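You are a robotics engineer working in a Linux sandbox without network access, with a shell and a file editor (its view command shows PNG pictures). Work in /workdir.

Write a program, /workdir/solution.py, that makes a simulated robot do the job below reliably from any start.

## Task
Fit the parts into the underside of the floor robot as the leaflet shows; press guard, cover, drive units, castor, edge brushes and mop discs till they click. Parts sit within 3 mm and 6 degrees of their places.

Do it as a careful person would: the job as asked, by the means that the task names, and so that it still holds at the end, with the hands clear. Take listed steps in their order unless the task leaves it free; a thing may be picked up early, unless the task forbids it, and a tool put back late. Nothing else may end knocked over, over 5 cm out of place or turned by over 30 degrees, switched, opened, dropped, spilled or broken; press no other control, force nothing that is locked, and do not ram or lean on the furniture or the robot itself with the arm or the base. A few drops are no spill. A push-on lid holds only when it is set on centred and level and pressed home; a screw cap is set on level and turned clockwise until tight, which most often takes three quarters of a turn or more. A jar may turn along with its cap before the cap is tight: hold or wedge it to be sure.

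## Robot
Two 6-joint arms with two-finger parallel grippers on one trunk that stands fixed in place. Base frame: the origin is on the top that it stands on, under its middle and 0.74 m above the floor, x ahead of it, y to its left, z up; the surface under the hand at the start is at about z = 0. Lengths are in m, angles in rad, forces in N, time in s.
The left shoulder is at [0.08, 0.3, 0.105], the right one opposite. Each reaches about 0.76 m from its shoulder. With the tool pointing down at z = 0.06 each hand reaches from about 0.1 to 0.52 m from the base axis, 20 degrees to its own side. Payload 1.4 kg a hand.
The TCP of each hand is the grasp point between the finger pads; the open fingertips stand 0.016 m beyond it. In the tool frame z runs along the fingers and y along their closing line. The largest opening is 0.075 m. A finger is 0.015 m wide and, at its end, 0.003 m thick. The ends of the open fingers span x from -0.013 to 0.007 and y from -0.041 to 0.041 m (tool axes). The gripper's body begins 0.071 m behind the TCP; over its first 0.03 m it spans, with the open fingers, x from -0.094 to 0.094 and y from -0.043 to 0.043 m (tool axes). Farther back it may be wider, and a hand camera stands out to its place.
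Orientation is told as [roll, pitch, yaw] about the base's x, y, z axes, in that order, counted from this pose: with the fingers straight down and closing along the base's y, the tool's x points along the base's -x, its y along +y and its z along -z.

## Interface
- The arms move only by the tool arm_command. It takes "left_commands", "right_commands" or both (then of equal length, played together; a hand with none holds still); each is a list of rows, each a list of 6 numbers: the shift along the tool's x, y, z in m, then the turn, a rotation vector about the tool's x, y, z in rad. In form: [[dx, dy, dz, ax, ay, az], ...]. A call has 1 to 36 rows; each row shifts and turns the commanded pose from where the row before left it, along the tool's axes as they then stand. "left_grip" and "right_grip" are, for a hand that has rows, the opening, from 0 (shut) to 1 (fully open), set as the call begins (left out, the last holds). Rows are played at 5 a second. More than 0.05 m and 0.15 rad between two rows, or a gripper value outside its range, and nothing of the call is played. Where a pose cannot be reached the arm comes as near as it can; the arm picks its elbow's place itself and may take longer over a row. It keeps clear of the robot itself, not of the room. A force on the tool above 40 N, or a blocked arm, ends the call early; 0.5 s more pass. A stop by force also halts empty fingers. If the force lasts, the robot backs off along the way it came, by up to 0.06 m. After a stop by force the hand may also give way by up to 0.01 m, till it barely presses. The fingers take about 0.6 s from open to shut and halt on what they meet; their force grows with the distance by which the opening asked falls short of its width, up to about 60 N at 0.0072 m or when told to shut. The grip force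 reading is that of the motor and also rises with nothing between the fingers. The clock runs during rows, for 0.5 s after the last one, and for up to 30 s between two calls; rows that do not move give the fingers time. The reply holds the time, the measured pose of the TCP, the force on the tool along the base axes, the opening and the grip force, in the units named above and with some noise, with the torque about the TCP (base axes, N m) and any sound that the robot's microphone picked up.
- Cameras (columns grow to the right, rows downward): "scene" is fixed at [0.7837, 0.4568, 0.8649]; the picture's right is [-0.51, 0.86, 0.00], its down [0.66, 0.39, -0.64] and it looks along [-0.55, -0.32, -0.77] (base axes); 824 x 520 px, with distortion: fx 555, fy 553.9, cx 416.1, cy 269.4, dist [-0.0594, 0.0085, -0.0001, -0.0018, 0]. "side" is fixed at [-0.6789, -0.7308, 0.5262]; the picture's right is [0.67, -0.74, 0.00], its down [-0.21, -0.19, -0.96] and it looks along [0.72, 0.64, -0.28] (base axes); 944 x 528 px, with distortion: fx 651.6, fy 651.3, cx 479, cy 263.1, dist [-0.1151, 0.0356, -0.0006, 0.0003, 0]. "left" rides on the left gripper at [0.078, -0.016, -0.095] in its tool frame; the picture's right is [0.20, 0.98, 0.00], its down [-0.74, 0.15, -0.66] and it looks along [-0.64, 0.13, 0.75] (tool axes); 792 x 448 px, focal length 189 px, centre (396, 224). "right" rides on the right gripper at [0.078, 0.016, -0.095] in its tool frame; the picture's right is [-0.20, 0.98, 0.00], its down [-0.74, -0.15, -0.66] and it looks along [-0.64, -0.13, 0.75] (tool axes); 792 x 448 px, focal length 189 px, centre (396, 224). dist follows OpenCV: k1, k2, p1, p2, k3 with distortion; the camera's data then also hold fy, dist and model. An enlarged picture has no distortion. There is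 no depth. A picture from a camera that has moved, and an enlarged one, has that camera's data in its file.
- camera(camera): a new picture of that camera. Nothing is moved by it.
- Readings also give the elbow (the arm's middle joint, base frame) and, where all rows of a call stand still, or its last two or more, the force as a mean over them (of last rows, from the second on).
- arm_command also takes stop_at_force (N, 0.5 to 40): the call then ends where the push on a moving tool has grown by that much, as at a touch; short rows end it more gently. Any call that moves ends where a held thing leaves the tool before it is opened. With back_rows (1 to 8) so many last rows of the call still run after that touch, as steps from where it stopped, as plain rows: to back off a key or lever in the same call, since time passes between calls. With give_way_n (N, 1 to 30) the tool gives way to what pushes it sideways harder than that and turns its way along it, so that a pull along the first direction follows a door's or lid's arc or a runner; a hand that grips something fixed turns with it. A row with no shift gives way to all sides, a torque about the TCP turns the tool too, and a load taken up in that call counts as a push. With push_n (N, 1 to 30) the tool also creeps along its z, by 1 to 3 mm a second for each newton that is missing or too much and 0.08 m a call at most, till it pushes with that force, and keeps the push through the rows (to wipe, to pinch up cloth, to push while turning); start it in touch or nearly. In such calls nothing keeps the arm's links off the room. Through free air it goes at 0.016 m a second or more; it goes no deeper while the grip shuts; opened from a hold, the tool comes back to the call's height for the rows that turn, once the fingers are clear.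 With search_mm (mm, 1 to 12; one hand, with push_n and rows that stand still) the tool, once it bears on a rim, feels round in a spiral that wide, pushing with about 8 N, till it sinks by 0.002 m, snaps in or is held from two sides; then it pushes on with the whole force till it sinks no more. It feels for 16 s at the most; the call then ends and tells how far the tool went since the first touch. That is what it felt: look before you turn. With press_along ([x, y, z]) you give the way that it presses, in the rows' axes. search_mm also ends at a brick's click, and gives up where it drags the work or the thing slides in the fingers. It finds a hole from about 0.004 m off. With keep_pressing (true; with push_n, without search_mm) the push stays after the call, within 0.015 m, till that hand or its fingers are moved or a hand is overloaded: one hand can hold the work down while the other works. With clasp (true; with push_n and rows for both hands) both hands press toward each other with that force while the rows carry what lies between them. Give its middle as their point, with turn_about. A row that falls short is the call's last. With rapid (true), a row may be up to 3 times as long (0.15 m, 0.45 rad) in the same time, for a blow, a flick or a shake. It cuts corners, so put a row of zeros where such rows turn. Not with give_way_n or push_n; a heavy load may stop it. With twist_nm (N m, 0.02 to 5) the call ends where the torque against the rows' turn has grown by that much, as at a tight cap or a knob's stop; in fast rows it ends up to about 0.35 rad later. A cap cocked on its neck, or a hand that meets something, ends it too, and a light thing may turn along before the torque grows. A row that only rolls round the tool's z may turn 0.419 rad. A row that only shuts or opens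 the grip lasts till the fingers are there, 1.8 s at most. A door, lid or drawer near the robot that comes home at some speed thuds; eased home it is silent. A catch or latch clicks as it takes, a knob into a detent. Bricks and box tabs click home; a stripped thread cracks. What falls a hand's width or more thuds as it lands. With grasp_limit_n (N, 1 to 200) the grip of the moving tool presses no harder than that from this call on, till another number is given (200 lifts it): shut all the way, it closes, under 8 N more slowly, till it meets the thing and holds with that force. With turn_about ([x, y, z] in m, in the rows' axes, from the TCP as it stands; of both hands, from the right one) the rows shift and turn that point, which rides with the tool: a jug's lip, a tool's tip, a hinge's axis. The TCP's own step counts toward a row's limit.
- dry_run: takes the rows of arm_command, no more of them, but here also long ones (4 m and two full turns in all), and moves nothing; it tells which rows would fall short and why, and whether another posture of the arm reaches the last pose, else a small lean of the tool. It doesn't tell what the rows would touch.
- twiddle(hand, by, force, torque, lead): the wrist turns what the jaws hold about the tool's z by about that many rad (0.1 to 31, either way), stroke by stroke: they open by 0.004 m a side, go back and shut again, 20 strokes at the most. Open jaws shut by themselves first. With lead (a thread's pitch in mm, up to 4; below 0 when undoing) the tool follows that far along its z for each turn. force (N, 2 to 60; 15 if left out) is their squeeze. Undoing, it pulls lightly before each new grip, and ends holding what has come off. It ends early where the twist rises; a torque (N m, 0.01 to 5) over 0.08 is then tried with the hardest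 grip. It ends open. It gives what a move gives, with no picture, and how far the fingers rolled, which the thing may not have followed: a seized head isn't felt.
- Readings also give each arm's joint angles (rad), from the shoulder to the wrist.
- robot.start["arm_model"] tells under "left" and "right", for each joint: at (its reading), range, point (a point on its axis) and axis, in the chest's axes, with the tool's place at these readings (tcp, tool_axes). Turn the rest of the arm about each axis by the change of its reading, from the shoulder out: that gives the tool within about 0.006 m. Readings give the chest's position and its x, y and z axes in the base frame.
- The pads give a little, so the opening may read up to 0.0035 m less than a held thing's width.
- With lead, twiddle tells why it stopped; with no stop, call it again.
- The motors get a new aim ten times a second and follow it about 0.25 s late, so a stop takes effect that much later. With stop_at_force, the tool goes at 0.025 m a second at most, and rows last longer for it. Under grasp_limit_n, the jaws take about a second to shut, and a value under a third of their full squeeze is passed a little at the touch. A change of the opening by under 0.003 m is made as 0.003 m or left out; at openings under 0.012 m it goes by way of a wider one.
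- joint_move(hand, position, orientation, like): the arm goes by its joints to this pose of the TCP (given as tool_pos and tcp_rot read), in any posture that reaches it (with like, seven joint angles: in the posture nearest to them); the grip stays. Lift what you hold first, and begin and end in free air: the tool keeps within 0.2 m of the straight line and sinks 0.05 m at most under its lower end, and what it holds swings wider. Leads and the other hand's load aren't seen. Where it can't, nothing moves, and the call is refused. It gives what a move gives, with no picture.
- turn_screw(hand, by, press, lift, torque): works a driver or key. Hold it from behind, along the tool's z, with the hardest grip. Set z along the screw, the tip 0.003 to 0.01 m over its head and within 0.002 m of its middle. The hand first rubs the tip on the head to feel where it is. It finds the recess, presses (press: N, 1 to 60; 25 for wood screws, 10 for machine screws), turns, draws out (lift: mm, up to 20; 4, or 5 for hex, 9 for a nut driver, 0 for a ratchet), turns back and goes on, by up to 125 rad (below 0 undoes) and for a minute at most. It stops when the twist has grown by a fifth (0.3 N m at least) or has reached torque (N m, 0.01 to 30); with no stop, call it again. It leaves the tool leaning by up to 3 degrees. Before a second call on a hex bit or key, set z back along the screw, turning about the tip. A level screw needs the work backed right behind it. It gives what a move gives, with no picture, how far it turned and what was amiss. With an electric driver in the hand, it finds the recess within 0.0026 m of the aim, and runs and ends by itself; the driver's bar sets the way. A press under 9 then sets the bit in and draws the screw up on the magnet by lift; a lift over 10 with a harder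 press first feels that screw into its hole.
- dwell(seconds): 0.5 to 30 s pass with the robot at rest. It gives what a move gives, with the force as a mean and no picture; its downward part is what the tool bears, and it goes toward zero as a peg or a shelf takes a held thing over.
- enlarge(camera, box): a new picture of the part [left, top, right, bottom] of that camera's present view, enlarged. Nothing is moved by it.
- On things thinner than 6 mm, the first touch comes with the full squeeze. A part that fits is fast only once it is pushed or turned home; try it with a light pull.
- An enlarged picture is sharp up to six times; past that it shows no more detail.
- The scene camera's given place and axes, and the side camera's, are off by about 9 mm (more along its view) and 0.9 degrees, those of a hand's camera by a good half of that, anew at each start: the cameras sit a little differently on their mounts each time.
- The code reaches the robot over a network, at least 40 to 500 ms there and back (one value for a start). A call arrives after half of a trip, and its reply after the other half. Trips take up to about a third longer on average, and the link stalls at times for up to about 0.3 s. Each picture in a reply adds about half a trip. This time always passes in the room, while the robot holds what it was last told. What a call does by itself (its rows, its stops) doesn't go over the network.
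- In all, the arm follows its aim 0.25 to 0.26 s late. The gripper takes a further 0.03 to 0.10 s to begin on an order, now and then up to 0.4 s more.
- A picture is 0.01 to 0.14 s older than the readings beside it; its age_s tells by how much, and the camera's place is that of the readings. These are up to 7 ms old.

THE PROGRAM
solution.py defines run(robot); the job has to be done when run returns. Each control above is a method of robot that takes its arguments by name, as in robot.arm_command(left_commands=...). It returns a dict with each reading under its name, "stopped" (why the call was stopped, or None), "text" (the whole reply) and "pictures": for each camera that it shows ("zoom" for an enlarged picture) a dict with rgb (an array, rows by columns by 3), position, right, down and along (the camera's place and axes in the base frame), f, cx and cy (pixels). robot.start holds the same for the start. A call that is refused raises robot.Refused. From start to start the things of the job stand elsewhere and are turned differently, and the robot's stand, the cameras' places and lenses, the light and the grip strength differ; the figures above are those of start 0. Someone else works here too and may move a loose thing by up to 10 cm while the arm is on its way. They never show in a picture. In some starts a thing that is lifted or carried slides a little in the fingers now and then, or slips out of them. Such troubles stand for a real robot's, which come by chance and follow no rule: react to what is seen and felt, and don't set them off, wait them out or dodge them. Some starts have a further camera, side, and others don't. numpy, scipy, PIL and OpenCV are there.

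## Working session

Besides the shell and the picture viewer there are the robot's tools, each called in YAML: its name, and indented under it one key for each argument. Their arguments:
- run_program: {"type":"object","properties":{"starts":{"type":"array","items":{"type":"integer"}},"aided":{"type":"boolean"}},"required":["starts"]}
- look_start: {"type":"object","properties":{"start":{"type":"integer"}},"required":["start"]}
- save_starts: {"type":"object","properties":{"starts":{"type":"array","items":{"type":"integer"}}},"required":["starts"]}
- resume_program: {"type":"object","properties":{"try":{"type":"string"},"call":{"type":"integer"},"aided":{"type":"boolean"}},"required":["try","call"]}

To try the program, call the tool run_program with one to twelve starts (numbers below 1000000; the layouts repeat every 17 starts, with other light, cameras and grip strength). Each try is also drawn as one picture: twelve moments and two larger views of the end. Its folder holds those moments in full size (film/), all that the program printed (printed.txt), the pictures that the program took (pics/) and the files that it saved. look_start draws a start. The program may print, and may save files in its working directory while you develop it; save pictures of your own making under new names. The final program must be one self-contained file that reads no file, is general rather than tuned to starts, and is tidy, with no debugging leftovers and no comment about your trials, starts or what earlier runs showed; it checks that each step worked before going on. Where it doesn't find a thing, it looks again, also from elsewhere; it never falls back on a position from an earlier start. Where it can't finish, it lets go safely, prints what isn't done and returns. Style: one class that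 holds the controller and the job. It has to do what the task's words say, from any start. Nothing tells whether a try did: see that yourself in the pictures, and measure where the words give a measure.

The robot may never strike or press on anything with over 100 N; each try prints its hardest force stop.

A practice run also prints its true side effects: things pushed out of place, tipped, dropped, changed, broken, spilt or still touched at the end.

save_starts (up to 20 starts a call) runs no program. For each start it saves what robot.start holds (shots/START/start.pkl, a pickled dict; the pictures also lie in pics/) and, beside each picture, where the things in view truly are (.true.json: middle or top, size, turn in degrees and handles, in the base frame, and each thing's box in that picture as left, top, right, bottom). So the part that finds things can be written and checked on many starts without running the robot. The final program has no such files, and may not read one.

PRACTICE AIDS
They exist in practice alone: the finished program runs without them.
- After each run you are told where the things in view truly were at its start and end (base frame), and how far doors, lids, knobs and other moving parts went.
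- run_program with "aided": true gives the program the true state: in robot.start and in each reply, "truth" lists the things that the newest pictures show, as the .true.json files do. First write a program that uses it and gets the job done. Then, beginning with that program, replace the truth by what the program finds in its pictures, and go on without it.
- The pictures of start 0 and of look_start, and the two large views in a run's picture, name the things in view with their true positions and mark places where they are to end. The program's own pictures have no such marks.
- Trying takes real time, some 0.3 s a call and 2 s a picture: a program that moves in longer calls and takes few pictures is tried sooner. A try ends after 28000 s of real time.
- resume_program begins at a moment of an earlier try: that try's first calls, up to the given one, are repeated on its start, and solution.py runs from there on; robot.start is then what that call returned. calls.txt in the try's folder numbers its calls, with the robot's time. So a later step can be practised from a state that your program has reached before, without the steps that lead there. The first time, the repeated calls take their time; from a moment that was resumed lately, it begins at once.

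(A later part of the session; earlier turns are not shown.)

```bash
cd /workdir; grep -h "^>>\|confirm\|held thing" runs/038_start250/log.txt | cut -c1-170 | head -50
```

```text
>> 202 patch 0 [0.12 0.16 0.  ] 2 [('brush rol', 0.52)]
    confirm q 0.58 c 0.61 e 0.74 s 0.67 n 287 [-0.9 -0.3  0.1  2.4  2.  -0. ]
>> 204 found brush roller [ 94. 190.  31.] 169 0.58
>> 204 brush roller right grip [  3.  -6. -23.  -5. 161. -36.] cost 0.0 total 12.3 from [ 94. 190.  31.] tilt 169 to [180. 229.  27.] tilt 135
>> 220 TROUBLE the fingers do not get around the brush roller
>> 227 brush roller right grip [  -3.   -6.  -23.   -5. -161.   36.] cost 0.0 total 16.9 from [ 95. 193.  31.] tilt 167 to [240. 229.  27.] tilt 135
>> 241 TROUBLE the fingers do not get around the brush roller
>> 247 brush roller right grip [   0.   -6.  -22.    0. -176.   39.] cost 0.0 total 16.1 from [ 95. 192.  31.] tilt 167 to [210. 229.  27.] tilt 135
>> 263 TROUBLE the fingers do not get around the brush roller
>> 269 brush roller right grip [  3.  -6. -23.  -5. 161. -36.] cost 0.0 total 17.6 from [ 95. 192.  31.] tilt 168 to [180. 229.  27.] tilt 135
>> 283 TROUBLE the fingers do not get around the brush roller
>> 289 brush roller right grip [  -3.   -6.  -23.   -5. -161.   36.] cost 0.0 total 19.5 from [ 95. 192.  31.] tilt 167 to [240. 229.  27.] tilt 135
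>> 303 TROUBLE the fingers do not get around the brush roller
>> 309 brush roller right grip [  5.  -2. -24.  -4. 150. -13.] cost 0.0 total 18.6 from [ 95. 192.  31.] tilt 167 to [204. 270.  27.] tilt 135
>> 335 brush roller left grip [  0. -12. -15. 110.   0.   0.] cost 0.0 total 4.8 from [204. 270.  27.] tilt 135 to [284. 288.  16.] tilt 90
>> 343 brush roller left grip [  0. -12. -15. 110.   0.   0.] cost 0.0 total 4.8 from [195. 260.  27.] tilt 136 to [284. 288.  16.] tilt 90
>> 369 brush roller left grip [  0. -11.  -4.   0. -90. 156.] cost 0.0 total 3.2 from [284. 288.  16.] tilt 90 to [240. 247.   8.] tilt 28
>> 399 brush roller left grip [  0.   0.   0.   0.   0. 180.] cost 0.0 total 2.2 from [240. 240.   0.] tilt 0 to [240.  -0.  12.] tilt 0
>> 426 brush roller right grip [0. 0. 0. 0. 0. 0.] cost 0.0 total 1.1 from [240.  -0.  12.] tilt 0 to seat
>> 433 brush roller right grip [0. 0. 0. 0. 0. 0.] cost 0.0 total 1.3 from [239.   8.  25.] tilt 6 to seat
>> 437 brush roller right grip [ -2.   0.   1.   0. -10.   0.] cost 0.0 total 1.6 from [236.   2.  44.] tilt 11 to seat
```

```bash
cd /workdir; ls runs | tail -20; sed -n 1,200p runs/038_start250/log.txt | tail -150
```

```text
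036_start243
036_start244
036_start245
036_start246
036_start247
036_start248
036_start249
037_start240
037_start247
037_start250
037_start251
037_start252
037_start253
037_start254
037_start256
037_start257
037_start261
037_start263
037_start271
038_start250
229 arm_command right_commands=1 z 69.2 F [-2.6, -2.9, -0.5] op 0.075 0.1  
230 arm_command right_commands=4 right_grip=0.573 z 69.2 F [-1.2, -2.3, -0.5] op 0.0427 0.1  
231 enlarge camera=right box=[169  37 617 291]  
    part q 0.52 c 0.49 e 0.75 s 0.69 n 293 [ 0.3 -1.   5.9 -0.3  0.4  0.1] [0.39, 0.39, 0.39, 0.3, 0.3]
232 enlarge camera=right box=[ 90   0 681 335]  
    part q 0.47 c 0.44 e 0.71 s 0.66 n 292 [ 0.1 -1.   5.5 10.2  6.5 -0.2] [0.33, 0.33, 0.33, 0.27, 0.27]
233 enlarge camera=right box=[103   0 670 321]  
    part q 0.48 c 0.45 e 0.72 s 0.67 n 293 [ 0.3 -1.1  5.8  0.   0.4 -0.1] [0.34, 0.35, 0.35, 0.26, 0.26]
234 arm_command right_commands=5 z 60.0 F [-1.6, -3.9, 0.8] op 0.0427 0.0  
235 arm_command right_commands=3 z 57.5 F [-0.1, -1.8, 0.7] op 0.0427 0.2  
236 enlarge camera=right box=[171  48 617 300]  
    part q 0.55 c 0.52 e 0.77 s 0.68 n 293 [ 0.1 -0.2 -0.1  0.1  0.4 -0. ] [0.42, 0.42]
237 enlarge camera=right box=[129  25 641 314]  
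    part q 0.48 c 0.49 e 0.69 s 0.55 n 297 [-0.5  0.3  3.5  5.   0.9 -1.5] [0.37, 0.33]
238 enlarge camera=right box=[141  27 645 312]  
    part q 0.55 c 0.51 e 0.77 s 0.69 n 293 [ 0.2 -0.1  0.   0.3  0.2 -0.2] [0.42, 0.42]
239 arm_command right_commands=7 z 45.6 F [-0.5, -2.6, 0.2] op 0.0427 0.1  right hand out of reach, approached as far as the arm can: row 5 (row 5: the arm would meet the robot's body; short by 0.004 m and 0.0 rad)
240 arm_command right_commands=3 z 45.6 F [-1.5, -3.1, -0.1] op 0.0427 0.1  right hand out of reach, approached as far as the arm can: row 1 (row 1: the arm would meet the robot's body; short by 0.008 m and 0.0 rad)
241 arm_command right_commands=7 z 48.3 F [0.8, 2.4, 0.3] op 0.0427 0.0  
>> 241 TROUBLE the fingers do not get around the brush roller
checkpoint c241 241
242 arm_command right_commands=10 z 72.6 F [-0.2, -0.3, -1.0] op 0.0427 0.0  
243 joint_move hand=right z 72.1 F [-0.5, -0.8, -0.2] op 0.0427 0.1  
244 arm_command right_commands=36 z 169.4 F [1.3, -1.6, 0.0] op 0.0427 0.1  
245 arm_command right_commands=4 right_grip=1.0 z 169.1 F [0.4, -0.7, 1.1] op 0.0746 0.0  
246 enlarge camera=right box=[180   0 683 285]  
247 enlarge camera=right box=[189   7 661 274]  
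    deck q 0.71 c 0.63 e 0.90 s 0.86 n 400 [-1.1  0.8  0.4  0.2  0.3 -0.2]
>> 247 brush roller right grip [   0.   -6.  -22.    0. -176.   39.] cost 0.0 total 16.1 from [ 95. 192.  31.] tilt 167 to [210. 229.  27.] tilt 135
248 arm_command right_commands=7 z 205.7 F [-1.8, 1.3, -1.9] op 0.0746 0.1  
249 arm_command right_commands=33 z 63.6 F [-1.8, -3.5, 0.1] op 0.0746 0.0  
250 arm_command right_commands=4 right_grip=0.573 z 63.7 F [0.1, -1.4, -0.1] op 0.0427 0.1  
251 enlarge camera=right box=[147   8 618 275]  
    part q 0.55 c 0.56 e 0.73 s 0.68 n 308 [ 0.1  0.9  5.1 -0.6 -0.5 -0.3] [0.27, 0.4, 0.4, 0.27, 0.27]
252 enlarge camera=right box=[107   0 659 312]  
    part q 0.51 c 0.48 e 0.73 s 0.68 n 308 [ 0.1  0.9  4.9  9.8  6.  -0.3] [0.37, 0.37, 0.39, 0.27, 0.27]
253 enlarge camera=right box=[117   0 649 301]  
    part q 0.54 c 0.54 e 0.73 s 0.68 n 308 [ 0.1  0.8  5.1 -0.6 -0.5 -0.4] [0.26, 0.39, 0.39, 0.31, 0.31]
254 arm_command right_commands=5 z 54.2 F [-0.9, -1.6, 0.0] op 0.0427 0.0  
255 arm_command right_commands=3 z 53.0 F [-0.9, -1.6, 0.7] op 0.0427 0.0  
256 arm_command right_commands=3 z 53.0 F [-0.7, -0.9, 0.2] op 0.0427 0.0  
257 arm_command right_commands=3 z 51.3 F [0.4, 1.7, 0.3] op 0.0427 0.1  
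258 enlarge camera=right box=[157  24 614 283]  
    part q 0.59 c 0.57 e 0.79 s 0.69 n 308 [-0.1 -0.6  0.1  0.3  0.4  0.1] [0.47, 0.47]
259 enlarge camera=right box=[113   0 635 295]  
    part q 0.57 c 0.54 e 0.77 s 0.62 n 315 [ 0.  -0.3  3.9  6.7  3.7 -0.3] [0.44, 0.44]
260 enlarge camera=right box=[125   0 644 294]  
    part q 0.59 c 0.56 e 0.79 s 0.69 n 308 [-0.1 -0.3  0.1  0.4  0.3  0.1] [0.46, 0.46]
261 arm_command right_commands=7 z 39.9 F [-1.0, -2.4, 0.2] op 0.0427 0.0  right hand out of reach, approached as far as the arm can: row 5 (row 5: the arm would meet the robot's body; short by 0.005 m and 0.0 rad)
262 arm_command right_commands=3 z 40.0 F [0.4, -1.8, -0.4] op 0.0427 0.0  right hand out of reach, approached as far as the arm can: row 1 (row 1: the arm would meet the robot's body; short by 0.007 m and 0.0 rad)
263 arm_command right_commands=7 z 47.6 F [0.4, 1.3, -0.2] op 0.0427 0.0  
>> 263 TROUBLE the fingers do not get around the brush roller
checkpoint c263 263
264 arm_command right_commands=10 z 74.0 F [-0.2, 0.3, -1.8] op 0.0427 0.0  
265 joint_move hand=right z 73.2 F [0.3, 0.5, -0.5] op 0.0427 0.0  
266 arm_command right_commands=36 z 167.3 F [2.4, -0.6, 0.7] op 0.0427 0.1  
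267 arm_command right_commands=4 right_grip=1.0 z 167.3 F [2.0, -0.6, 0.2] op 0.0746 0.1  
268 enlarge camera=right box=[178   0 678 283]  
269 enlarge camera=right box=[183   3 660 273]  
    deck q 0.73 c 0.64 e 0.91 s 0.85 n 400 [-0.5  1.   0.8  0.3  0.3 -0.3]
>> 269 brush roller right grip [  3.  -6. -23.  -5. 161. -36.] cost 0.0 total 17.6 from [ 95. 192.  31.] tilt 168 to [180. 229.  27.] tilt 135
270 arm_command right_commands=32 z 166.4 F [-1.6, -2.8, -1.4] op 0.0746 0.1  
271 arm_command right_commands=7 z 63.9 F [0.1, 0.2, 1.0] op 0.0746 0.1  
272 arm_command right_commands=4 right_grip=0.573 z 63.1 F [-0.4, -0.8, 1.2] op 0.0427 0.1  
273 enlarge camera=right box=[146   0 593 253]  
    part q 0.61 c 0.63 e 0.77 s 0.70 n 304 [-0.2  0.   5.3 -0.1  0.2  0.2] [0.36, 0.47, 0.47, 0.3, 0.3]
274 enlarge camera=right box=[124   0 627 284]  
    part q 0.59 c 0.56 e 0.80 s 0.70 n 304 [-0.1  0.   5.3 10.   6.6  0.2] [0.47, 0.47, 0.47, 0.28, 0.28]
275 enlarge camera=right box=[134   0 620 275]  
    part q 0.59 c 0.60 e 0.76 s 0.70 n 304 [-0.1  0.1  5.5  0.   0.3  0.2] [0.37, 0.45, 0.45, 0.3, 0.3]
276 arm_command right_commands=5 z 50.5 F [0.0, -3.2, -0.6] op 0.0427 0.0  
277 arm_command right_commands=3 z 49.0 F [-1.1, -2.2, 0.7] op 0.0427 0.1  
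278 enlarge camera=right box=[147   3 604 262]  
    part q 0.59 c 0.51 e 0.82 s 0.71 n 302 [-0.1  0.7  0.2  0.   0.1 -0. ] [0.48, 0.48]
279 enlarge camera=right box=[123   0 605 273]  
    part q 0.51 c 0.53 e 0.71 s 0.56 n 308 [ 0.3  1.1  3.6  4.9  3.5 -0.7] [0.23, 0.36]
280 enlarge camera=right box=[139   0 619 272]  
    part q 0.62 c 0.54 e 0.84 s 0.71 n 302 [-0.1  0.6  0.2  0.3  0.2 -0. ] [0.52, 0.52]
281 arm_command right_commands=7 z 36.8 F [-1.2, -2.4, -0.4] op 0.0427 0.0  right hand out of reach, approached as far as the arm can: row 5 (row 5: the arm would meet the robot's body; short by 0.005 m and 0.0 rad)
282 arm_command right_commands=3 z 36.9 F [-0.4, -2.4, 0.9] op 0.0427 0.0  right hand out of reach, approached as far as the arm can: row 1 (row 1: the arm would meet the robot's body; short by 0.007 m and 0.0 rad)
283 arm_command right_commands=7 z 49.1 F [-0.3, 0.6, -1.1] op 0.0427 0.0  
>> 283 TROUBLE the fingers do not get around the brush roller
checkpoint c283 283
284 joint_move hand=right z 48.3 F [0.4, -0.3, 0.1] op 0.0427 0.0  
285 arm_command right_commands=6 z 82.8 F [0.4, 2.4, 0.4] op 0.0427 0.0  
286 arm_command right_commands=36 z 168.0 F [1.5, 0.5, 0.1] op 0.0427 0.0  
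287 arm_command right_commands=4 right_grip=1.0 z 168.1 F [0.7, 0.3, 0.4] op 0.0746 0.1  
288 enlarge camera=right box=[178   0 678 283]  
289 enlarge camera=right box=[184   3 660 273]  
    deck q 0.74 c 0.64 e 0.93 s 0.85 n 400 [-0.9  0.7  0.8  0.2  0.4 -0.3]
>> 289 brush roller right grip [  -3.   -6.  -23.   -5. -161.   36.] cost 0.0 total 19.5 from [ 95. 192.  31.] tilt 167 to [240. 229.  27.] tilt 135
290 arm_command right_commands=36 z 69.9 F [-1.3, -3.4, -0.2] op 0.0746 0.0  
291 arm_command right_commands=1 z 69.9 F [-1.3, -2.9, -0.6] op 0.0746 0.0  
292 arm_command right_commands=4 right_grip=0.573 z 69.8 F [-1.9, -2.6, -0.4] op 0.0433 0.0  
293 enlarge camera=right box=[175  42 615 290]  
    part q 0.55 c 0.50 e 0.77 s 0.69 n 292 [ 0.2 -1.   5.8 -0.7  0.2 -0. ] [0.42, 0.42, 0.42, 0.26, 0.26]
294 enlarge camera=right box=[ 92   0 682 334]  
    part q 0.48 c 0.45 e 0.72 s 0.67 n 291 [ 0.1 -1.   5.3  9.9  6.3 -0.4] [0.35, 0.35, 0.33, 0.25, 0.25]
295 enlarge camera=right box=[107   0 672 320]  
    part q 0.48 c 0.45 e 0.72 s 0.66 n 293 [ 0.3 -1.1  5.8 -0.6  0.2 -0. ] [0.35, 0.35, 0.38, 0.28, 0.28]
296 arm_command right_commands=6 z 60.4 F [-0.9, -3.3, -0.4] op 0.0433 0.1  
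297 arm_command right_commands=3 z 55.8 F [-0.7, -2.6, 0.2] op 0.0433 0.1  
298 enlarge camera=right box=[169  46 620 301]  
    part q 0.56 c 0.52 e 0.78 s 0.69 n 293 [-0.3  0.3 -0.4  0.2  0.2  0. ] [0.43, 0.43]
299 enlarge camera=right box=[126  23 645 316]  
    part q 0.49 c 0.45 e 0.74 s 0.61 n 294 [-0.7  0.3  3.7  7.6  3.4 -0.9] [0.36, 0.36]
300 enlarge camera=right box=[138  25 649 314]  
    part q 0.55 c 0.52 e 0.77 s 0.68 n 293 [-0.3  0.2 -0.5  0.5  0.4  0. ] [0.42, 0.42]
301 arm_command right_commands=7 z 45.5 F [-0.9, -2.8, 0.1] op 0.0433 0.1  right hand out of reach, approached as far as the arm can: row 5 (row 5: the arm would meet the robot's body; short by 0.004 m and 0.0 rad)
302 arm_command right_commands=3 z 45.5 F [-0.8, -3.3, 0.1] op 0.0433 0.1  right hand out of reach, approached as far as the arm can: row 1 (row 1: the arm would meet the robot's body; short by 0.009 m and 0.017 rad)
303 arm_command right_commands=7 z 49.2 F [1.1, 2.1, -1.2] op 0.0433 0.1  
>> 303 TROUBLE the fingers do not get around the brush roller
checkpoint c303 303
304 arm_command right_commands=10 z 77.9 F [0.2, 1.6, -0.1] op 0.0433 0.0  
305 joint_move hand=right z 77.8 F [0.3, 0.1, 0.4] op 0.0433 0.0  
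306 arm_command right_commands=33 z 235.6 F [0.9, -1.5, 1.0] op 0.0433 0.1  
307 arm_command right_commands=4 right_grip=1.0 z 235.5 F [-0.6, -0.6, 1.5] op 0.075 0.1  
308 enlarge camera=right box=[ 44   0 493 254]  
309 enlarge camera=right box=[ 59   1 489 244]  
    deck q 0.75 c 0.67 e 0.92 s 0.86 n 400 [-0.1  0.4  0.1 -0.2 -0.  -0. ]
>> 309 brush roller right grip [  5.  -2. -24.  -4. 150. -13.] cost 0.0 total 18.6 from [ 95. 192.  31.] tilt 167 to [204. 270.  27.] tilt 135
310 arm_command right_commands=31 z 65.2 F [-0.8, -2.2, -1.3] op 0.075 0.1  
311 arm_command right_commands=4 right_grip=0.573 z 65.3 F [-0.9, -3.3, -0.6] op 0.0428 0.1  
312 enlarge camera=right box=[172   0 580 231]  
    part q 0.68 c 0.62 e 0.86 s 0.75 n 261 [ 0.6  0.5  5.7 -0.5 -0.  -0.3] [0.19, 0.58, 0.58, 0.33, 0.33]
313 arm_command right_commands=5 z 54.1 F [0.4, -2.8, -0.5] op 0.0428 0.0  
314 arm_command right_commands=3 z 53.3 F [-0.3, -2.6, 0.6] op 0.0428 0.1  
315 enlarge camera=right box=[161   0 585 240]  
    part q 0.62 c 0.58 e 0.81 s 0.74 n 254 [-0.8  0.1 -0.3 -0.   0.1  0.1] [0.51, 0.51]
316 enlarge camera=right box=[149   0 590 250]  
    part q 0.62 c 0.57 e 0.82 s 0.74 n 254 [-0.7  0.   5.3  9.6  6.4  0. ] [0.34, 0.5]
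317 enlarge camera=right box=[160   0 598 248]  
    part q 0.63 c 0.60 e 0.82 s 0.73 n 254 [-0.8  0.  -0.4  0.   0.1  0.1] [0.52, 0.52]
318 arm_command right_commands=7 z 31.0 F [0.0, -0.7, 1.7] op 0.0428 0.0  
319 arm_command right_commands=3 z 29.8 F [0.1, -2.0, 2.9] op 0.0428 0.0  
320 arm_command right_commands=3 z 29.7 F [1.0, -2.4, 2.8] op 0.0428 0.0  
321 arm_command right_commands=3 z 29.3 F [0.2, -3.5, 2.6] op 0.0428 0.1  
322 arm_command right_commands=4 grasp_limit_n=45.0 right_grip=0.0 z 29.0 F [0.2, -2.9, 3.2] op 0.0287 40.5  
323 arm_command right_commands=10 z 65.6 F [-0.8, -0.2, -1.3] op 0.0287 39.4  
324 enlarge camera=right box=[144   0 617 267]  
    part q 0.62 c 0.56 e 0.83 s 0.76 n 215 [-0.   0.9 -1.2 -1.7 -0.9 -0.2] [0.51, 0.51]
325 enlarge camera=right box=[144   0 619 269]  
    part q 0.62 c 0.55 e 0.83 s 0.75 n 214 [-0.   0.9 -1.1 -1.7 -1.  -0.2] [0.52, 0.52]
326 enlarge camera=right box=[145   0 637 278]  
    part q 0.63 c 0.57 e 0.84 s 0.75 n 215 [-0.   0.9 -1.1 -1.8 -1.  -0.2] [0.53, 0.53]
327 arm_command right_commands=8 z 181.6 F [-0.9, -1.3, -1.7] op 0.0287 39.6  
328 arm_command right_commands=30 z 50.1 F [-1.2, -2.5, -0.6] op 0.0287 39.5  
329 enlarge camera=right box=[147   0 618 267]  
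    part q 0.61 c 0.57 e 0.81 s 0.71 n 214 [ 0.  -0.2  0.2  0.1 -0.   0.1] [0.5, 0.5]
330 enlarge camera=right box=[153   0 644 278]  
```

```bash
cd /workdir; wc -l dev/src/*; cat dev/lv.sh
```

```text
    92 dev/src/a_geom.py
   144 dev/src/b_shapes.py
   103 dev/src/c_models.py
   247 dev/src/d_vision.py
   197 dev/src/e_arm.py
   172 dev/src/f_parts.py
   260 dev/src/g_control.py
   157 dev/src/h_look.py
   138 dev/src/i_search.py
   150 dev/src/j_plan.py
   348 dev/src/k_job.py
  2008 total
#!/bin/bash
# compact view of a run's log: lv.sh run [all]
f=/workdir/runs/$1/log.txt
if [ -z "$2" ]; then grep -E "^>>|left the|stopped|force|thud|refus" $f | grep -vE "patch|found" | sed 's/  */ /g; s/arm_command [a-z_]*=[0-9]*//g; s/grip \[[^]]*\] cost 0.0 //; s/\. / /g' | cut -c1-170
else grep -E "^ ?>|heard|left the" $f | grep -vE "patch|found" | cut -c1-150 | awk '/^>>/{printf "\n"} {printf "%s | ",$0}' | sed 's/  */ /g; s/arm_command [a-z_]*=[0-9]*//g'; fi
```

```bash
cd /workdir; sed -n '/^328 /,/^470 /p' runs/038_start250/log.txt | cut -c1-170
```

```text
328 arm_command right_commands=30 z 50.1 F [-1.2, -2.5, -0.6] op 0.0287 39.5  
329 enlarge camera=right box=[147   0 618 267]  
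    part q 0.61 c 0.57 e 0.81 s 0.71 n 214 [ 0.  -0.2  0.2  0.1 -0.   0.1] [0.5, 0.5]
330 enlarge camera=right box=[153   0 644 278]  
    part q 0.54 c 0.47 e 0.80 s 0.68 n 214 [ 0.  -0.2  0.1  0.  -0.   0.1] [0.43, 0.43]
331 arm_command right_commands=7 z 30.0 F [-1.0, 1.2, 1.0] op 0.0287 39.5  
332 arm_command right_commands=3 z 28.6 F [0.1, -0.4, 2.0] op 0.0287 40.1  
333 arm_command right_commands=5 z 28.9 F [0.1, 0.3, 1.5] op 0.0287 39.9  
334 arm_command right_commands=4 right_grip=0.503 z 28.6 F [-0.2, -0.4, 1.1] op 0.0377 0.1  
335 arm_command right_commands=10 z 55.5 F [0.7, 2.9, 0.4] op 0.0377 0.0  
checkpoint c335 335
>> 335 brush roller left grip [  0. -12. -15. 110.   0.   0.] cost 0.0 total 4.8 from [204. 270.  27.] tilt 135 to [284. 288.  16.] tilt 90
336 arm_command right_commands=36 z 262.5 F [-0.5, 0.2, 1.7] op 0.0377 0.1  
337 arm_command right_commands=10 z 272.3 F [0.7, -0.5, 1.0] op 0.0377 0.1  
338 joint_move hand=left z 271.1 F [0.0, 0.0, 1.7] op 0.075 0.1  
339 arm_command left_commands=23 z 69.9 F [0.4, -0.3, 0.3] op 0.075 0.1  
340 arm_command left_commands=4 left_grip=0.573 z 69.8 F [0.5, 1.1, -0.3] op 0.043 0.0  
341 enlarge camera=left box=[186   0 667 272]  
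    part q 0.24 c 0.35 e 0.41 s 0.27 n 272 [-1.3  2.9 -2.6 -2.2  2.6  2.7] [0.06, 0.1, 0.09, 0.08, 0.08]
342 enlarge camera=left box=[190   0 731 306]  
    part q 0.49 c 0.48 e 0.70 s 0.61 n 234 [ -9.1 -10.6   0.4  -0.3   1.1  -2.5] [0.09, 0.34, 0.34, 0.21, 0.21]
343 enlarge camera=left box=[189   0 714 297]  
    part q 0.49 c 0.53 e 0.67 s 0.61 n 234 [ -9.1 -10.5   0.3  -0.4   1.2  -2.5] [0.09, 0.33, 0.33, 0.24, 0.24]
checkpoint c343 343
>> 343 brush roller left grip [  0. -12. -15. 110.   0.   0.] cost 0.0 total 4.8 from [195. 260.  27.] tilt 136 to [284. 288.  16.] tilt 90
344 arm_command left_commands=3 z 67.8 F [1.7, -0.2, 0.7] op 0.043 0.0  
345 enlarge camera=left box=[184   0 667 273]  
    part q 0.56 c 0.53 e 0.77 s 0.64 n 292 [-0.   0.2  0.6  0.7  0.8 -0.1] [0.43, 0.43, 0.43, 0.28, 0.28]
346 enlarge camera=left box=[189   0 731 307]  
    part q 0.54 c 0.53 e 0.74 s 0.65 n 292 [ 0.   0.3  0.7  0.7  0.9 -0.1] [0.39, 0.4, 0.4, 0.27, 0.27]
347 enlarge camera=left box=[187   0 714 298]  
    part q 0.55 c 0.55 e 0.75 s 0.65 n 292 [ 0.1  0.2  0.6  0.7  0.8 -0.1] [0.41, 0.41, 0.41, 0.27, 0.27]
348 arm_command left_commands=5 z 53.3 F [0.0, 0.7, 1.0] op 0.043 0.0  
349 arm_command left_commands=3 z 52.6 F [1.0, 0.2, 1.0] op 0.043 0.0  
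350 enlarge camera=left box=[197  22 656 281]  
    part q 0.55 c 0.49 e 0.78 s 0.64 n 300 [ 0.2  0.1 -0.2  0.2 -0.2  0. ] [0.43, 0.43]
351 enlarge camera=left box=[179   0 702 296]  
    part q 0.52 c 0.44 e 0.78 s 0.66 n 300 [0.2 0.  0.3 0.6 0.7 0.1] [0.4, 0.4]
352 enlarge camera=left box=[179   0 695 292]  
    part q 0.57 c 0.51 e 0.79 s 0.66 n 300 [ 0.2  0.1 -0.1  0.4 -0.3  0. ] [0.45, 0.45]
353 arm_command left_commands=7 z 29.3 F [0.3, 0.2, 0.3] op 0.043 0.0  
354 arm_command left_commands=3 z 28.8 F [1.4, -0.2, -0.4] op 0.043 0.2  
355 arm_command left_commands=3 z 28.9 F [0.2, 0.2, 0.3] op 0.043 0.1  
356 arm_command left_commands=3 z 30.0 F [0.3, 0.7, -1.6] op 0.043 0.0  
357 arm_command left_commands=4 grasp_limit_n=45.0 left_grip=0.0 z 30.2 F [0.7, 0.9, -0.7] op 0.0291 39.3  
358 arm_command left_commands=10 z 75.9 F [-0.3, -0.3, -2.4] op 0.0291 39.7  
359 enlarge camera=left box=[174   0 722 310]  
    part q 0.54 c 0.43 e 0.82 s 0.72 n 210 [ 0.3 -0.8 -0.5 -0.9 -0.5  0.1] [0.44, 0.45]
360 enlarge camera=left box=[175   0 728 313]  
    part q 0.55 c 0.44 e 0.82 s 0.73 n 210 [ 0.3 -0.8 -0.3 -0.8 -0.5  0.1] [0.45, 0.45]
361 enlarge camera=left box=[184   0 765 328]  
    part q 0.50 c 0.39 e 0.81 s 0.71 n 210 [ 0.3 -0.8 -0.3 -0.9 -0.5  0.1] [0.46, 0.41]
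362 arm_command left_commands=4 z 103.3 F [-0.4, -1.1, -2.0] op 0.0291 40.1  
363 arm_command left_commands=34 z 56.7 F [-0.1, -0.1, 1.0] op 0.0291 40.1  
364 enlarge camera=left box=[171   0 720 311]  
    part q 0.56 c 0.42 e 0.86 s 0.71 n 210 [-0.   0.  -0.1  0.1  0.1 -0.1] [0.49, 0.49]
365 arm_command left_commands=6 z 33.6 F [0.0, -0.7, 1.4] op 0.0291 39.8  
366 arm_command left_commands=3 z 33.6 F [1.2, -0.1, 0.3] op 0.0291 39.7  
367 arm_command left_commands=5 z 30.7 F [-1.2, -0.3, 4.0] op 0.0291 40.0  
368 arm_command left_commands=4 left_grip=0.508 z 29.0 F [-0.1, -0.3, 1.0] op 0.0381 0.0  
369 arm_command left_commands=10 z 70.6 F [-1.9, -0.2, -0.4] op 0.0381 0.1  
checkpoint c369 369
>> 369 brush roller left grip [  0. -11.  -4.   0. -90. 156.] cost 0.0 total 3.2 from [284. 288.  16.] tilt 90 to [240. 247.   8.] tilt 28
370 arm_command left_commands=22 z 213.8 F [0.0, -0.2, -0.7] op 0.0381 0.0  
371 arm_command left_commands=29 z 67.7 F [0.6, -0.7, 0.6] op 0.0381 0.1  
372 arm_command left_commands=4 left_grip=0.573 z 67.7 F [0.5, -0.7, -0.2] op 0.0432 0.2  
373 enlarge camera=left box=[190   0 676 275]  
    part q 0.58 c 0.54 e 0.79 s 0.69 n 290 [ 0.3 -0.8 -0.4  0.4  0.4  0. ] [0.46, 0.46, 0.46, 0.31, 0.13]
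374 enlarge camera=left box=[185   0 735 311]  
    part q 0.52 c 0.49 e 0.75 s 0.68 n 290 [ 0.4 -0.6 -0.5  0.3  0.3 -0.1] [0.39, 0.39, 0.4, 0.3, 0.12]
375 enlarge camera=left box=[187   0 720 302]  
    part q 0.52 c 0.43 e 0.79 s 0.70 n 290 [ 0.4 -0.8 -0.4  0.4  0.3  0.1] [0.43, 0.41, 0.43, 0.31, 0.13]
376 arm_command left_commands=6 z 50.6 F [-0.2, -0.4, 1.6] op 0.0432 0.1  
377 arm_command left_commands=3 z 52.0 F [-0.3, -1.0, -0.5] op 0.0432 0.1  
378 enlarge camera=left box=[197  24 656 283]  
    part q 0.56 c 0.50 e 0.79 s 0.69 n 288 [-0.   0.9  0.1  0.2 -0.1  0.5] [0.44, 0.44]
379 enlarge camera=left box=[174   0 704 300]  
    part q 0.54 c 0.47 e 0.79 s 0.71 n 288 [ 0.   0.9 -0.4  0.5  0.2  0.5] [0.43, 0.43]
380 enlarge camera=left box=[175   0 696 295]  
    part q 0.51 c 0.45 e 0.76 s 0.68 n 288 [ 0.1  1.  -0.1  0.1 -0.2  0.4] [0.39, 0.39]
381 arm_command left_commands=7 z 29.3 F [-0.9, -0.2, 1.2] op 0.0432 0.0  
382 arm_command left_commands=3 z 28.2 F [-0.6, -0.9, 0.2] op 0.0432 0.0  
383 arm_command left_commands=3 z 29.8 F [0.8, -1.6, 0.3] op 0.0432 0.0  
384 arm_command left_commands=4 grasp_limit_n=45.0 left_grip=0.0 z 30.2 F [0.6, -1.3, -0.3] op 0.0291 39.1  
385 arm_command left_commands=10 z 75.9 F [-0.2, -0.1, -0.9] op 0.0291 39.1  
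386 enlarge camera=left box=[168   0 722 314]  
    part q 0.48 c 0.38 e 0.78 s 0.66 n 256 [-0.2  0.  -0.2 -0.3  0.6 -0. ] [0.37, 0.37]
387 enlarge camera=left box=[168   0 727 316]  
    part q 0.51 c 0.40 e 0.81 s 0.67 n 255 [-0.4 -0.1 -0.  -0.4  0.7  0. ] [0.42, 0.41]
388 enlarge camera=left box=[167   0 756 333]  
    part q 0.48 c 0.37 e 0.79 s 0.67 n 255 [-0.4 -0.1 -0.  -0.4  0.7  0. ] [0.4, 0.38]
389 arm_command left_commands=7 z 105.2 F [-1.8, 0.2, -1.5] op 0.0291 38.9  
390 arm_command left_commands=15 z 97.2 F [0.1, -1.0, -0.7] op 0.0291 38.7  
391 arm_command left_commands=8 z 57.3 F [-1.4, -1.0, 0.1] op 0.0291 38.9  
392 enlarge camera=left box=[167   0 722 314]  
    part q 0.57 c 0.46 e 0.85 s 0.68 n 255 [-0.  -0.1 -0.1 -0.5 -0.2  0. ] [0.49, 0.45]
393 enlarge camera=left box=[165   0 755 334]  
    part q 0.51 c 0.40 e 0.81 s 0.68 n 255 [-0.1 -0.1 -0.  -0.6 -0.1 -0. ] [0.42, 0.42]
394 arm_command left_commands=6 z 35.0 F [0.7, 0.8, 0.2] op 0.0291 39.1  
395 arm_command left_commands=3 z 34.5 F [-1.5, -0.5, -1.1] op 0.0291 39.4  
396 arm_command left_commands=3 z 35.7 F [-0.5, 0.3, -1.7] op 0.0291 39.1  
397 arm_command left_commands=5 z 33.1 F [-1.3, 1.3, 2.5] op 0.0291 38.8  
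398 arm_command left_commands=4 left_grip=0.508 z 31.4 F [-0.6, 0.2, -0.2] op 0.0381 0.1  
399 arm_command left_commands=10 z 70.2 F [0.6, 0.1, -1.1] op 0.0381 0.0  
checkpoint c399 399
>> 399 brush roller left grip [  0.   0.   0.   0.   0. 180.] cost 0.0 total 2.2 from [240. 240.   0.] tilt 0 to [240.  -0.  12.] tilt 0
400 arm_command left_commands=4 z 98.0 F [-0.3, 0.6, -1.0] op 0.0381 0.0  
401 arm_command left_commands=10 z 72.7 F [1.8, 0.1, 1.2] op 0.0381 0.0  
402 arm_command left_commands=4 left_grip=0.627 z 72.3 F [1.7, 0.0, -0.2] op 0.0469 0.1  
403 enlarge camera=left box=[187   0 670 273]  
    part q 0.59 c 0.58 e 0.78 s 0.70 n 296 [-1.   1.2 -1.4  0.   0.3  0.4] [0.46, 0.43, 0.47, 0.29]
404 enlarge camera=left box=[189   0 724 303]  
    part q 0.51 c 0.44 e 0.77 s 0.69 n 224 [-0.6  1.6 -3.   1.2 -0.7  0.1] [0.39, 0.39, 0.4, 0.27]
405 enlarge camera=left box=[191   0 713 296]  
    part q 0.52 c 0.45 e 0.78 s 0.69 n 224 [-0.6  1.6 -2.6  1.1 -0.6  0.1] [0.41, 0.41, 0.41, 0.28]
406 arm_command left_commands=6 z 51.1 F [-0.2, -0.7, 0.6] op 0.0469 0.0  
407 arm_command left_commands=3 z 50.4 F [0.2, -0.6, 0.7] op 0.0469 0.0  
408 enlarge camera=left box=[189  11 667 281]  
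    part q 0.54 c 0.49 e 0.77 s 0.68 n 269 [ 0.   0.5 -0.5  0.8 -0.4 -0.3] [0.36, 0.42]
409 enlarge camera=left box=[184   0 707 296]  
    part q 0.54 c 0.47 e 0.78 s 0.66 n 224 [ 0.1  0.5 -1.8  0.5  0.1 -0.1] [0.43, 0.42]
410 enlarge camera=left box=[183   0 697 291]  
    part q 0.53 c 0.47 e 0.78 s 0.66 n 224 [ 0.3  0.6 -0.9  0.9 -0.5 -0.2] [0.42, 0.42]
411 arm_command left_commands=7 z 25.0 F [0.5, 0.3, 2.2] op 0.0469 0.1  
412 arm_command left_commands=3 z 24.7 F [1.5, 0.0, -0.2] op 0.0469 0.0  
413 arm_command left_commands=3 z 27.3 F [1.6, 0.4, 0.3] op 0.0469 0.0  
414 arm_command left_commands=4 grasp_limit_n=45.0 left_grip=0.0 z 27.3 F [0.6, -0.1, 0.3] op 0.0292 40.4  
415 arm_command left_commands=10 z 72.3 F [0.1, 0.7, -1.8] op 0.0292 40.1  
416 enlarge camera=left box=[178   0 720 307]  
    part q 0.52 c 0.45 e 0.77 s 0.68 n 237 [-0.4 -0.4  1.3 -0.2  0.8  0.2] [0.4, 0.4]
417 enlarge camera=left box=[180   0 726 309]  
    part q 0.51 c 0.43 e 0.78 s 0.68 n 239 [-0.5 -0.4  1.2 -0.3  0.8  0.2] [0.41, 0.4]
418 enlarge camera=left box=[186   0 755 322]  
    part q 0.53 c 0.45 e 0.78 s 0.66 n 238 [-0.5 -0.3  1.1 -0.3  0.8  0.3] [0.37, 0.41]
419 arm_command left_commands=18 z 111.8 F [-1.1, 2.4, -1.0] op 0.0292 40.4  
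420 arm_command left_commands=5 z 72.1 F [-1.6, 1.8, 0.7] op 0.0292 40.8  
421 enlarge camera=left box=[180   0 722 307]  
    part q 0.49 c 0.42 e 0.76 s 0.65 n 240 [-0.1  0.3  0.  -0.3 -0.  -0.1] [0.38, 0.37]
422 enlarge camera=left box=[186   0 755 322]  
    part q 0.42 c 0.42 e 0.66 s 0.55 n 209 [ 0.1  0.1  6.  -6.2 -0.8  0.1] [0.36, 0.28]
423 arm_command left_commands=7 z 70.4 F [-0.2, -1.7, 18.4] op 0.0292 40.4  
424 arm_command left_commands=3 z 71.7 F [-0.3, -0.5, 5.4] op 0.0292 40.7  
425 arm_command left_commands=4 left_grip=0.509 z 71.9 F [-0.9, -1.0, 0.7] op 0.0382 0.0  
426 arm_command left_commands=10 z 116.9 F [-1.8, 2.2, -0.3] op 0.0382 0.1  
checkpoint c426 426
>> 426 brush roller right grip [0. 0. 0. 0. 0. 0.] cost 0.0 total 1.1 from [240.  -0.  12.] tilt 0 to seat
427 arm_command left_commands=30 z 267.1 F [1.7, -0.7, 2.1] op 0.0382 0.1  
428 joint_move hand=right z 270.6 F [-0.9, -0.2, -0.7] op 0.0377 0.1  
429 arm_command right_commands=34 z 85.2 F [-1.1, -2.6, -1.1] op 0.0377 0.1  
430 arm_command right_commands=4 right_grip=0.627 z 85.4 F [-0.5, -1.6, -0.7] op 0.0467 0.1  
431 enlarge camera=right box=[138  10 597 270]  
    part q 0.38 c 0.40 e 0.60 s 0.42 n 289 [ 0.2  8.2 13.4 -1.1  5.9  1. ] [0.07, 0.15, 0.23, 0.17]
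432 enlarge camera=right box=[ 78   0 606 298]  
    part q 0.32 c 0.34 e 0.54 s 0.44 n 297 [ 2.5  9.8  1.9 -1.1  0.9 -2.4] [0.06, 0.17, 0.17, 0.19]
433 enlarge camera=right box=[ 89   0 604 291]  
    part q 0.36 c 0.42 e 0.55 s 0.45 n 296 [ 3.   7.1  9.2 -6.5  0.7 -2.2] [0.07, 0.2, 0.19, 0.16]
checkpoint c433 433
>> 433 brush roller right grip [0. 0. 0. 0. 0. 0.] cost 0.0 total 1.3 from [239.   8.  25.] tilt 6 to seat
434 arm_command right_commands=4 z 98.7 F [-1.7, -2.6, -0.4] op 0.0467 0.0  
435 enlarge camera=right box=[139   8 602 270]  
    part q 0.50 c 0.50 e 0.71 s 0.59 n 296 [-2.7 -6.  15.4 -1.8  3.4 -0.7] [0.12, 0.25, 0.36, 0.17]
436 enlarge camera=right box=[ 86   0 613 298]  
    part q 0.42 c 0.44 e 0.63 s 0.55 n 262 [-1.8 -6.2  8.  -1.1  0.6 -0.2] [0.11, 0.26, 0.31, 0.17]
437 enlarge camera=right box=[ 95   0 610 291]  
    part q 0.57 c 0.51 e 0.80 s 0.71 n 269 [-1.2 -5.8 18.8 -0.   5.  -1.2] [0.11, 0.43, 0.46, 0.31]
checkpoint c437 437
>> 437 brush roller right grip [ -2.   0.   1.   0. -10.   0.] cost 0.0 total 1.6 from [236.   2.  44.] tilt 11 to seat
438 arm_command right_commands=5 z 112.4 F [2.0, 3.4, 0.8] op 0.0467 0.2  
439 enlarge camera=right box=[130   0 592 261]  
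    part q 0.62 c 0.59 e 0.81 s 0.70 n 262 [-0.6  1.   0.8  0.3  0.1  0.1] [0.5, 0.5, 0.5, 0.29]
440 enlarge camera=right box=[ 94   0 603 288]  
    part q 0.58 c 0.56 e 0.78 s 0.70 n 262 [-0.1  0.7  0.9  0.2  0.   0.1] [0.45, 0.45, 0.45, 0.28]
441 enlarge camera=right box=[100   0 597 281]  
    part q 0.59 c 0.55 e 0.79 s 0.69 n 262 [-0.2  0.5  0.9  0.1  0.   0.1] [0.47, 0.47, 0.47, 0.29]
442 arm_command right_commands=5 z 94.0 F [2.3, 2.3, 0.7] op 0.0467 0.0  
443 arm_command right_commands=3 z 99.8 F [1.7, 2.4, 0.2] op 0.0467 0.1  
444 enlarge camera=right box=[145  11 589 262]  
    part q 0.60 c 0.56 e 0.81 s 0.69 n 262 [-0.6  0.7  0.2 -0.1 -0.1  0.2] [0.49, 0.49]
445 enlarge camera=right box=[114   0 598 273]  
    part q 0.59 c 0.55 e 0.80 s 0.70 n 262 [-0.6  0.7  0.1 -0.1 -0.1  0.2] [0.48, 0.48]
446 enlarge camera=right box=[119   0 597 271]  
    part q 0.58 c 0.53 e 0.79 s 0.70 n 262 [-0.5  0.7  0.2 -0.1 -0.1  0.2] [0.46, 0.46]
447 arm_command right_commands=7 z 73.7 F [0.1, 0.1, 1.1] op 0.0467 0.0  
448 arm_command right_commands=4 grasp_limit_n=45.0 right_grip=0.0 z 73.1 F [0.6, 1.0, 4.2] op 0.0292 40.7  
449 arm_command right_commands=10 z 115.1 F [-1.4, -2.2, -1.7] op 0.0292 40.7  
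450 enlarge camera=right box=[104   9 605 292]  
    part q 0.59 c 0.53 e 0.82 s 0.69 n 224 [-0.4  0.2 -0.7 -0.1 -0.4  0.2] [0.49, 0.49]
451 enlarge camera=right box=[ 97   3 610 294]  
    part q 0.61 c 0.54 e 0.84 s 0.70 n 224 [-0.4  0.3 -0.7 -0.1 -0.5  0.2] [0.52, 0.51]
452 enlarge camera=right box=[ 78   0 617 305]  
    part q 0.60 c 0.53 e 0.83 s 0.70 n 224 [-0.4  0.3 -0.9 -0.1 -0.6  0.2] [0.49, 0.5]
453 arm_command right_commands=36 z 161.3 F [2.1, 0.9, -0.1] op 0.0292 40.6  
454 arm_command right_commands=5 z 161.3 F [0.8, 0.6, 0.1] op 0.0292 40.3  
455 arm_command right_commands=4 z 120.4 F [1.6, 0.7, 0.3] op 0.0292 40.5  
456 enlarge camera=right box=[107  10 605 291]  
    part q 0.56 c 0.55 e 0.75 s 0.68 n 224 [ 0.2  0.2  0.5  0.1 -0.6 -0. ] [0.42, 0.42]
457 enlarge camera=right box=[ 80   0 617 304]  
    part q 0.54 c 0.51 e 0.75 s 0.70 n 224 [ 0.2  0.2  0.5  0.2 -0.6 -0. ] [0.43, 0.4]
458 enlarge camera=right box=[168   0 645 269]  
    deck q 0.71 c 0.62 e 0.90 s 0.84 n 400 [-0.9 -0.4 -0.1  0.1  0.2 -0.1]
 > 458 miss [  0.6  -1.4 -16.9   0.2   0.1  -0.5]
459 arm_command right_commands=5 z 103.0 F [0.1, -0.7, -0.4] op 0.0292 40.4  
460 arm_command right_commands=3 z 102.7 F [-0.6, -0.5, -1.0] op 0.0292 40.3  
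461 arm_command right_commands=3 z 103.2 F [-2.2, -0.8, -1.4] op 0.0292 40.2  
462 enlarge camera=right box=[106   9 605 291]  
    part q 0.62 c 0.60 e 0.80 s 0.70 n 224 [-0.1 -0.  -0.1  0.   0.2 -0.1] [0.44, 0.49]
463 enlarge camera=right box=[ 80   0 617 304]  
    part q 0.52 c 0.48 e 0.76 s 0.69 n 224 [-0.   0.   0.4 -0.3  0.1 -0.1] [0.43, 0.4]
464 enlarge camera=right box=[126   0 693 321]  
    deck q 0.70 c 0.60 e 0.90 s 0.84 n 400 [-0.4 -0.  -0.2  0.1  0.2 -0. ]
 > 464 miss [ 0.9  0.2  0.4  0.1 -0.2  0.4]
465 arm_command right_commands=5 z 96.6 F [-1.1, -0.9, -1.3] op 0.0292 40.1  
 > 465 dipped [-0.7 -0.  -4.2 -0.4  1.5 -0.3]
466 arm_command right_commands=4 z 89.5 F [2.1, 0.1, 0.1] op 0.0292 40.4  
 > 466 down [-0.8  0.4 -3.1 -0.1  0.4  0.1]
467 arm_command right_commands=4 right_grip=0.509 z 89.5 F [2.8, 0.7, 0.7] op 0.0381 0.1  
468 arm_command right_commands=10 z 133.4 F [-1.5, -0.2, -1.1] op 0.0382 0.0  
469 enlarge camera=right box=[185   0 626 250]  
    deck q 0.71 c 0.60 e 0.91 s 0.85 n 400 [-1.  -0.4 -0.1  0.1  0.4 -0.1]
470 enlarge camera=right box=[159   7 586 248]  
```

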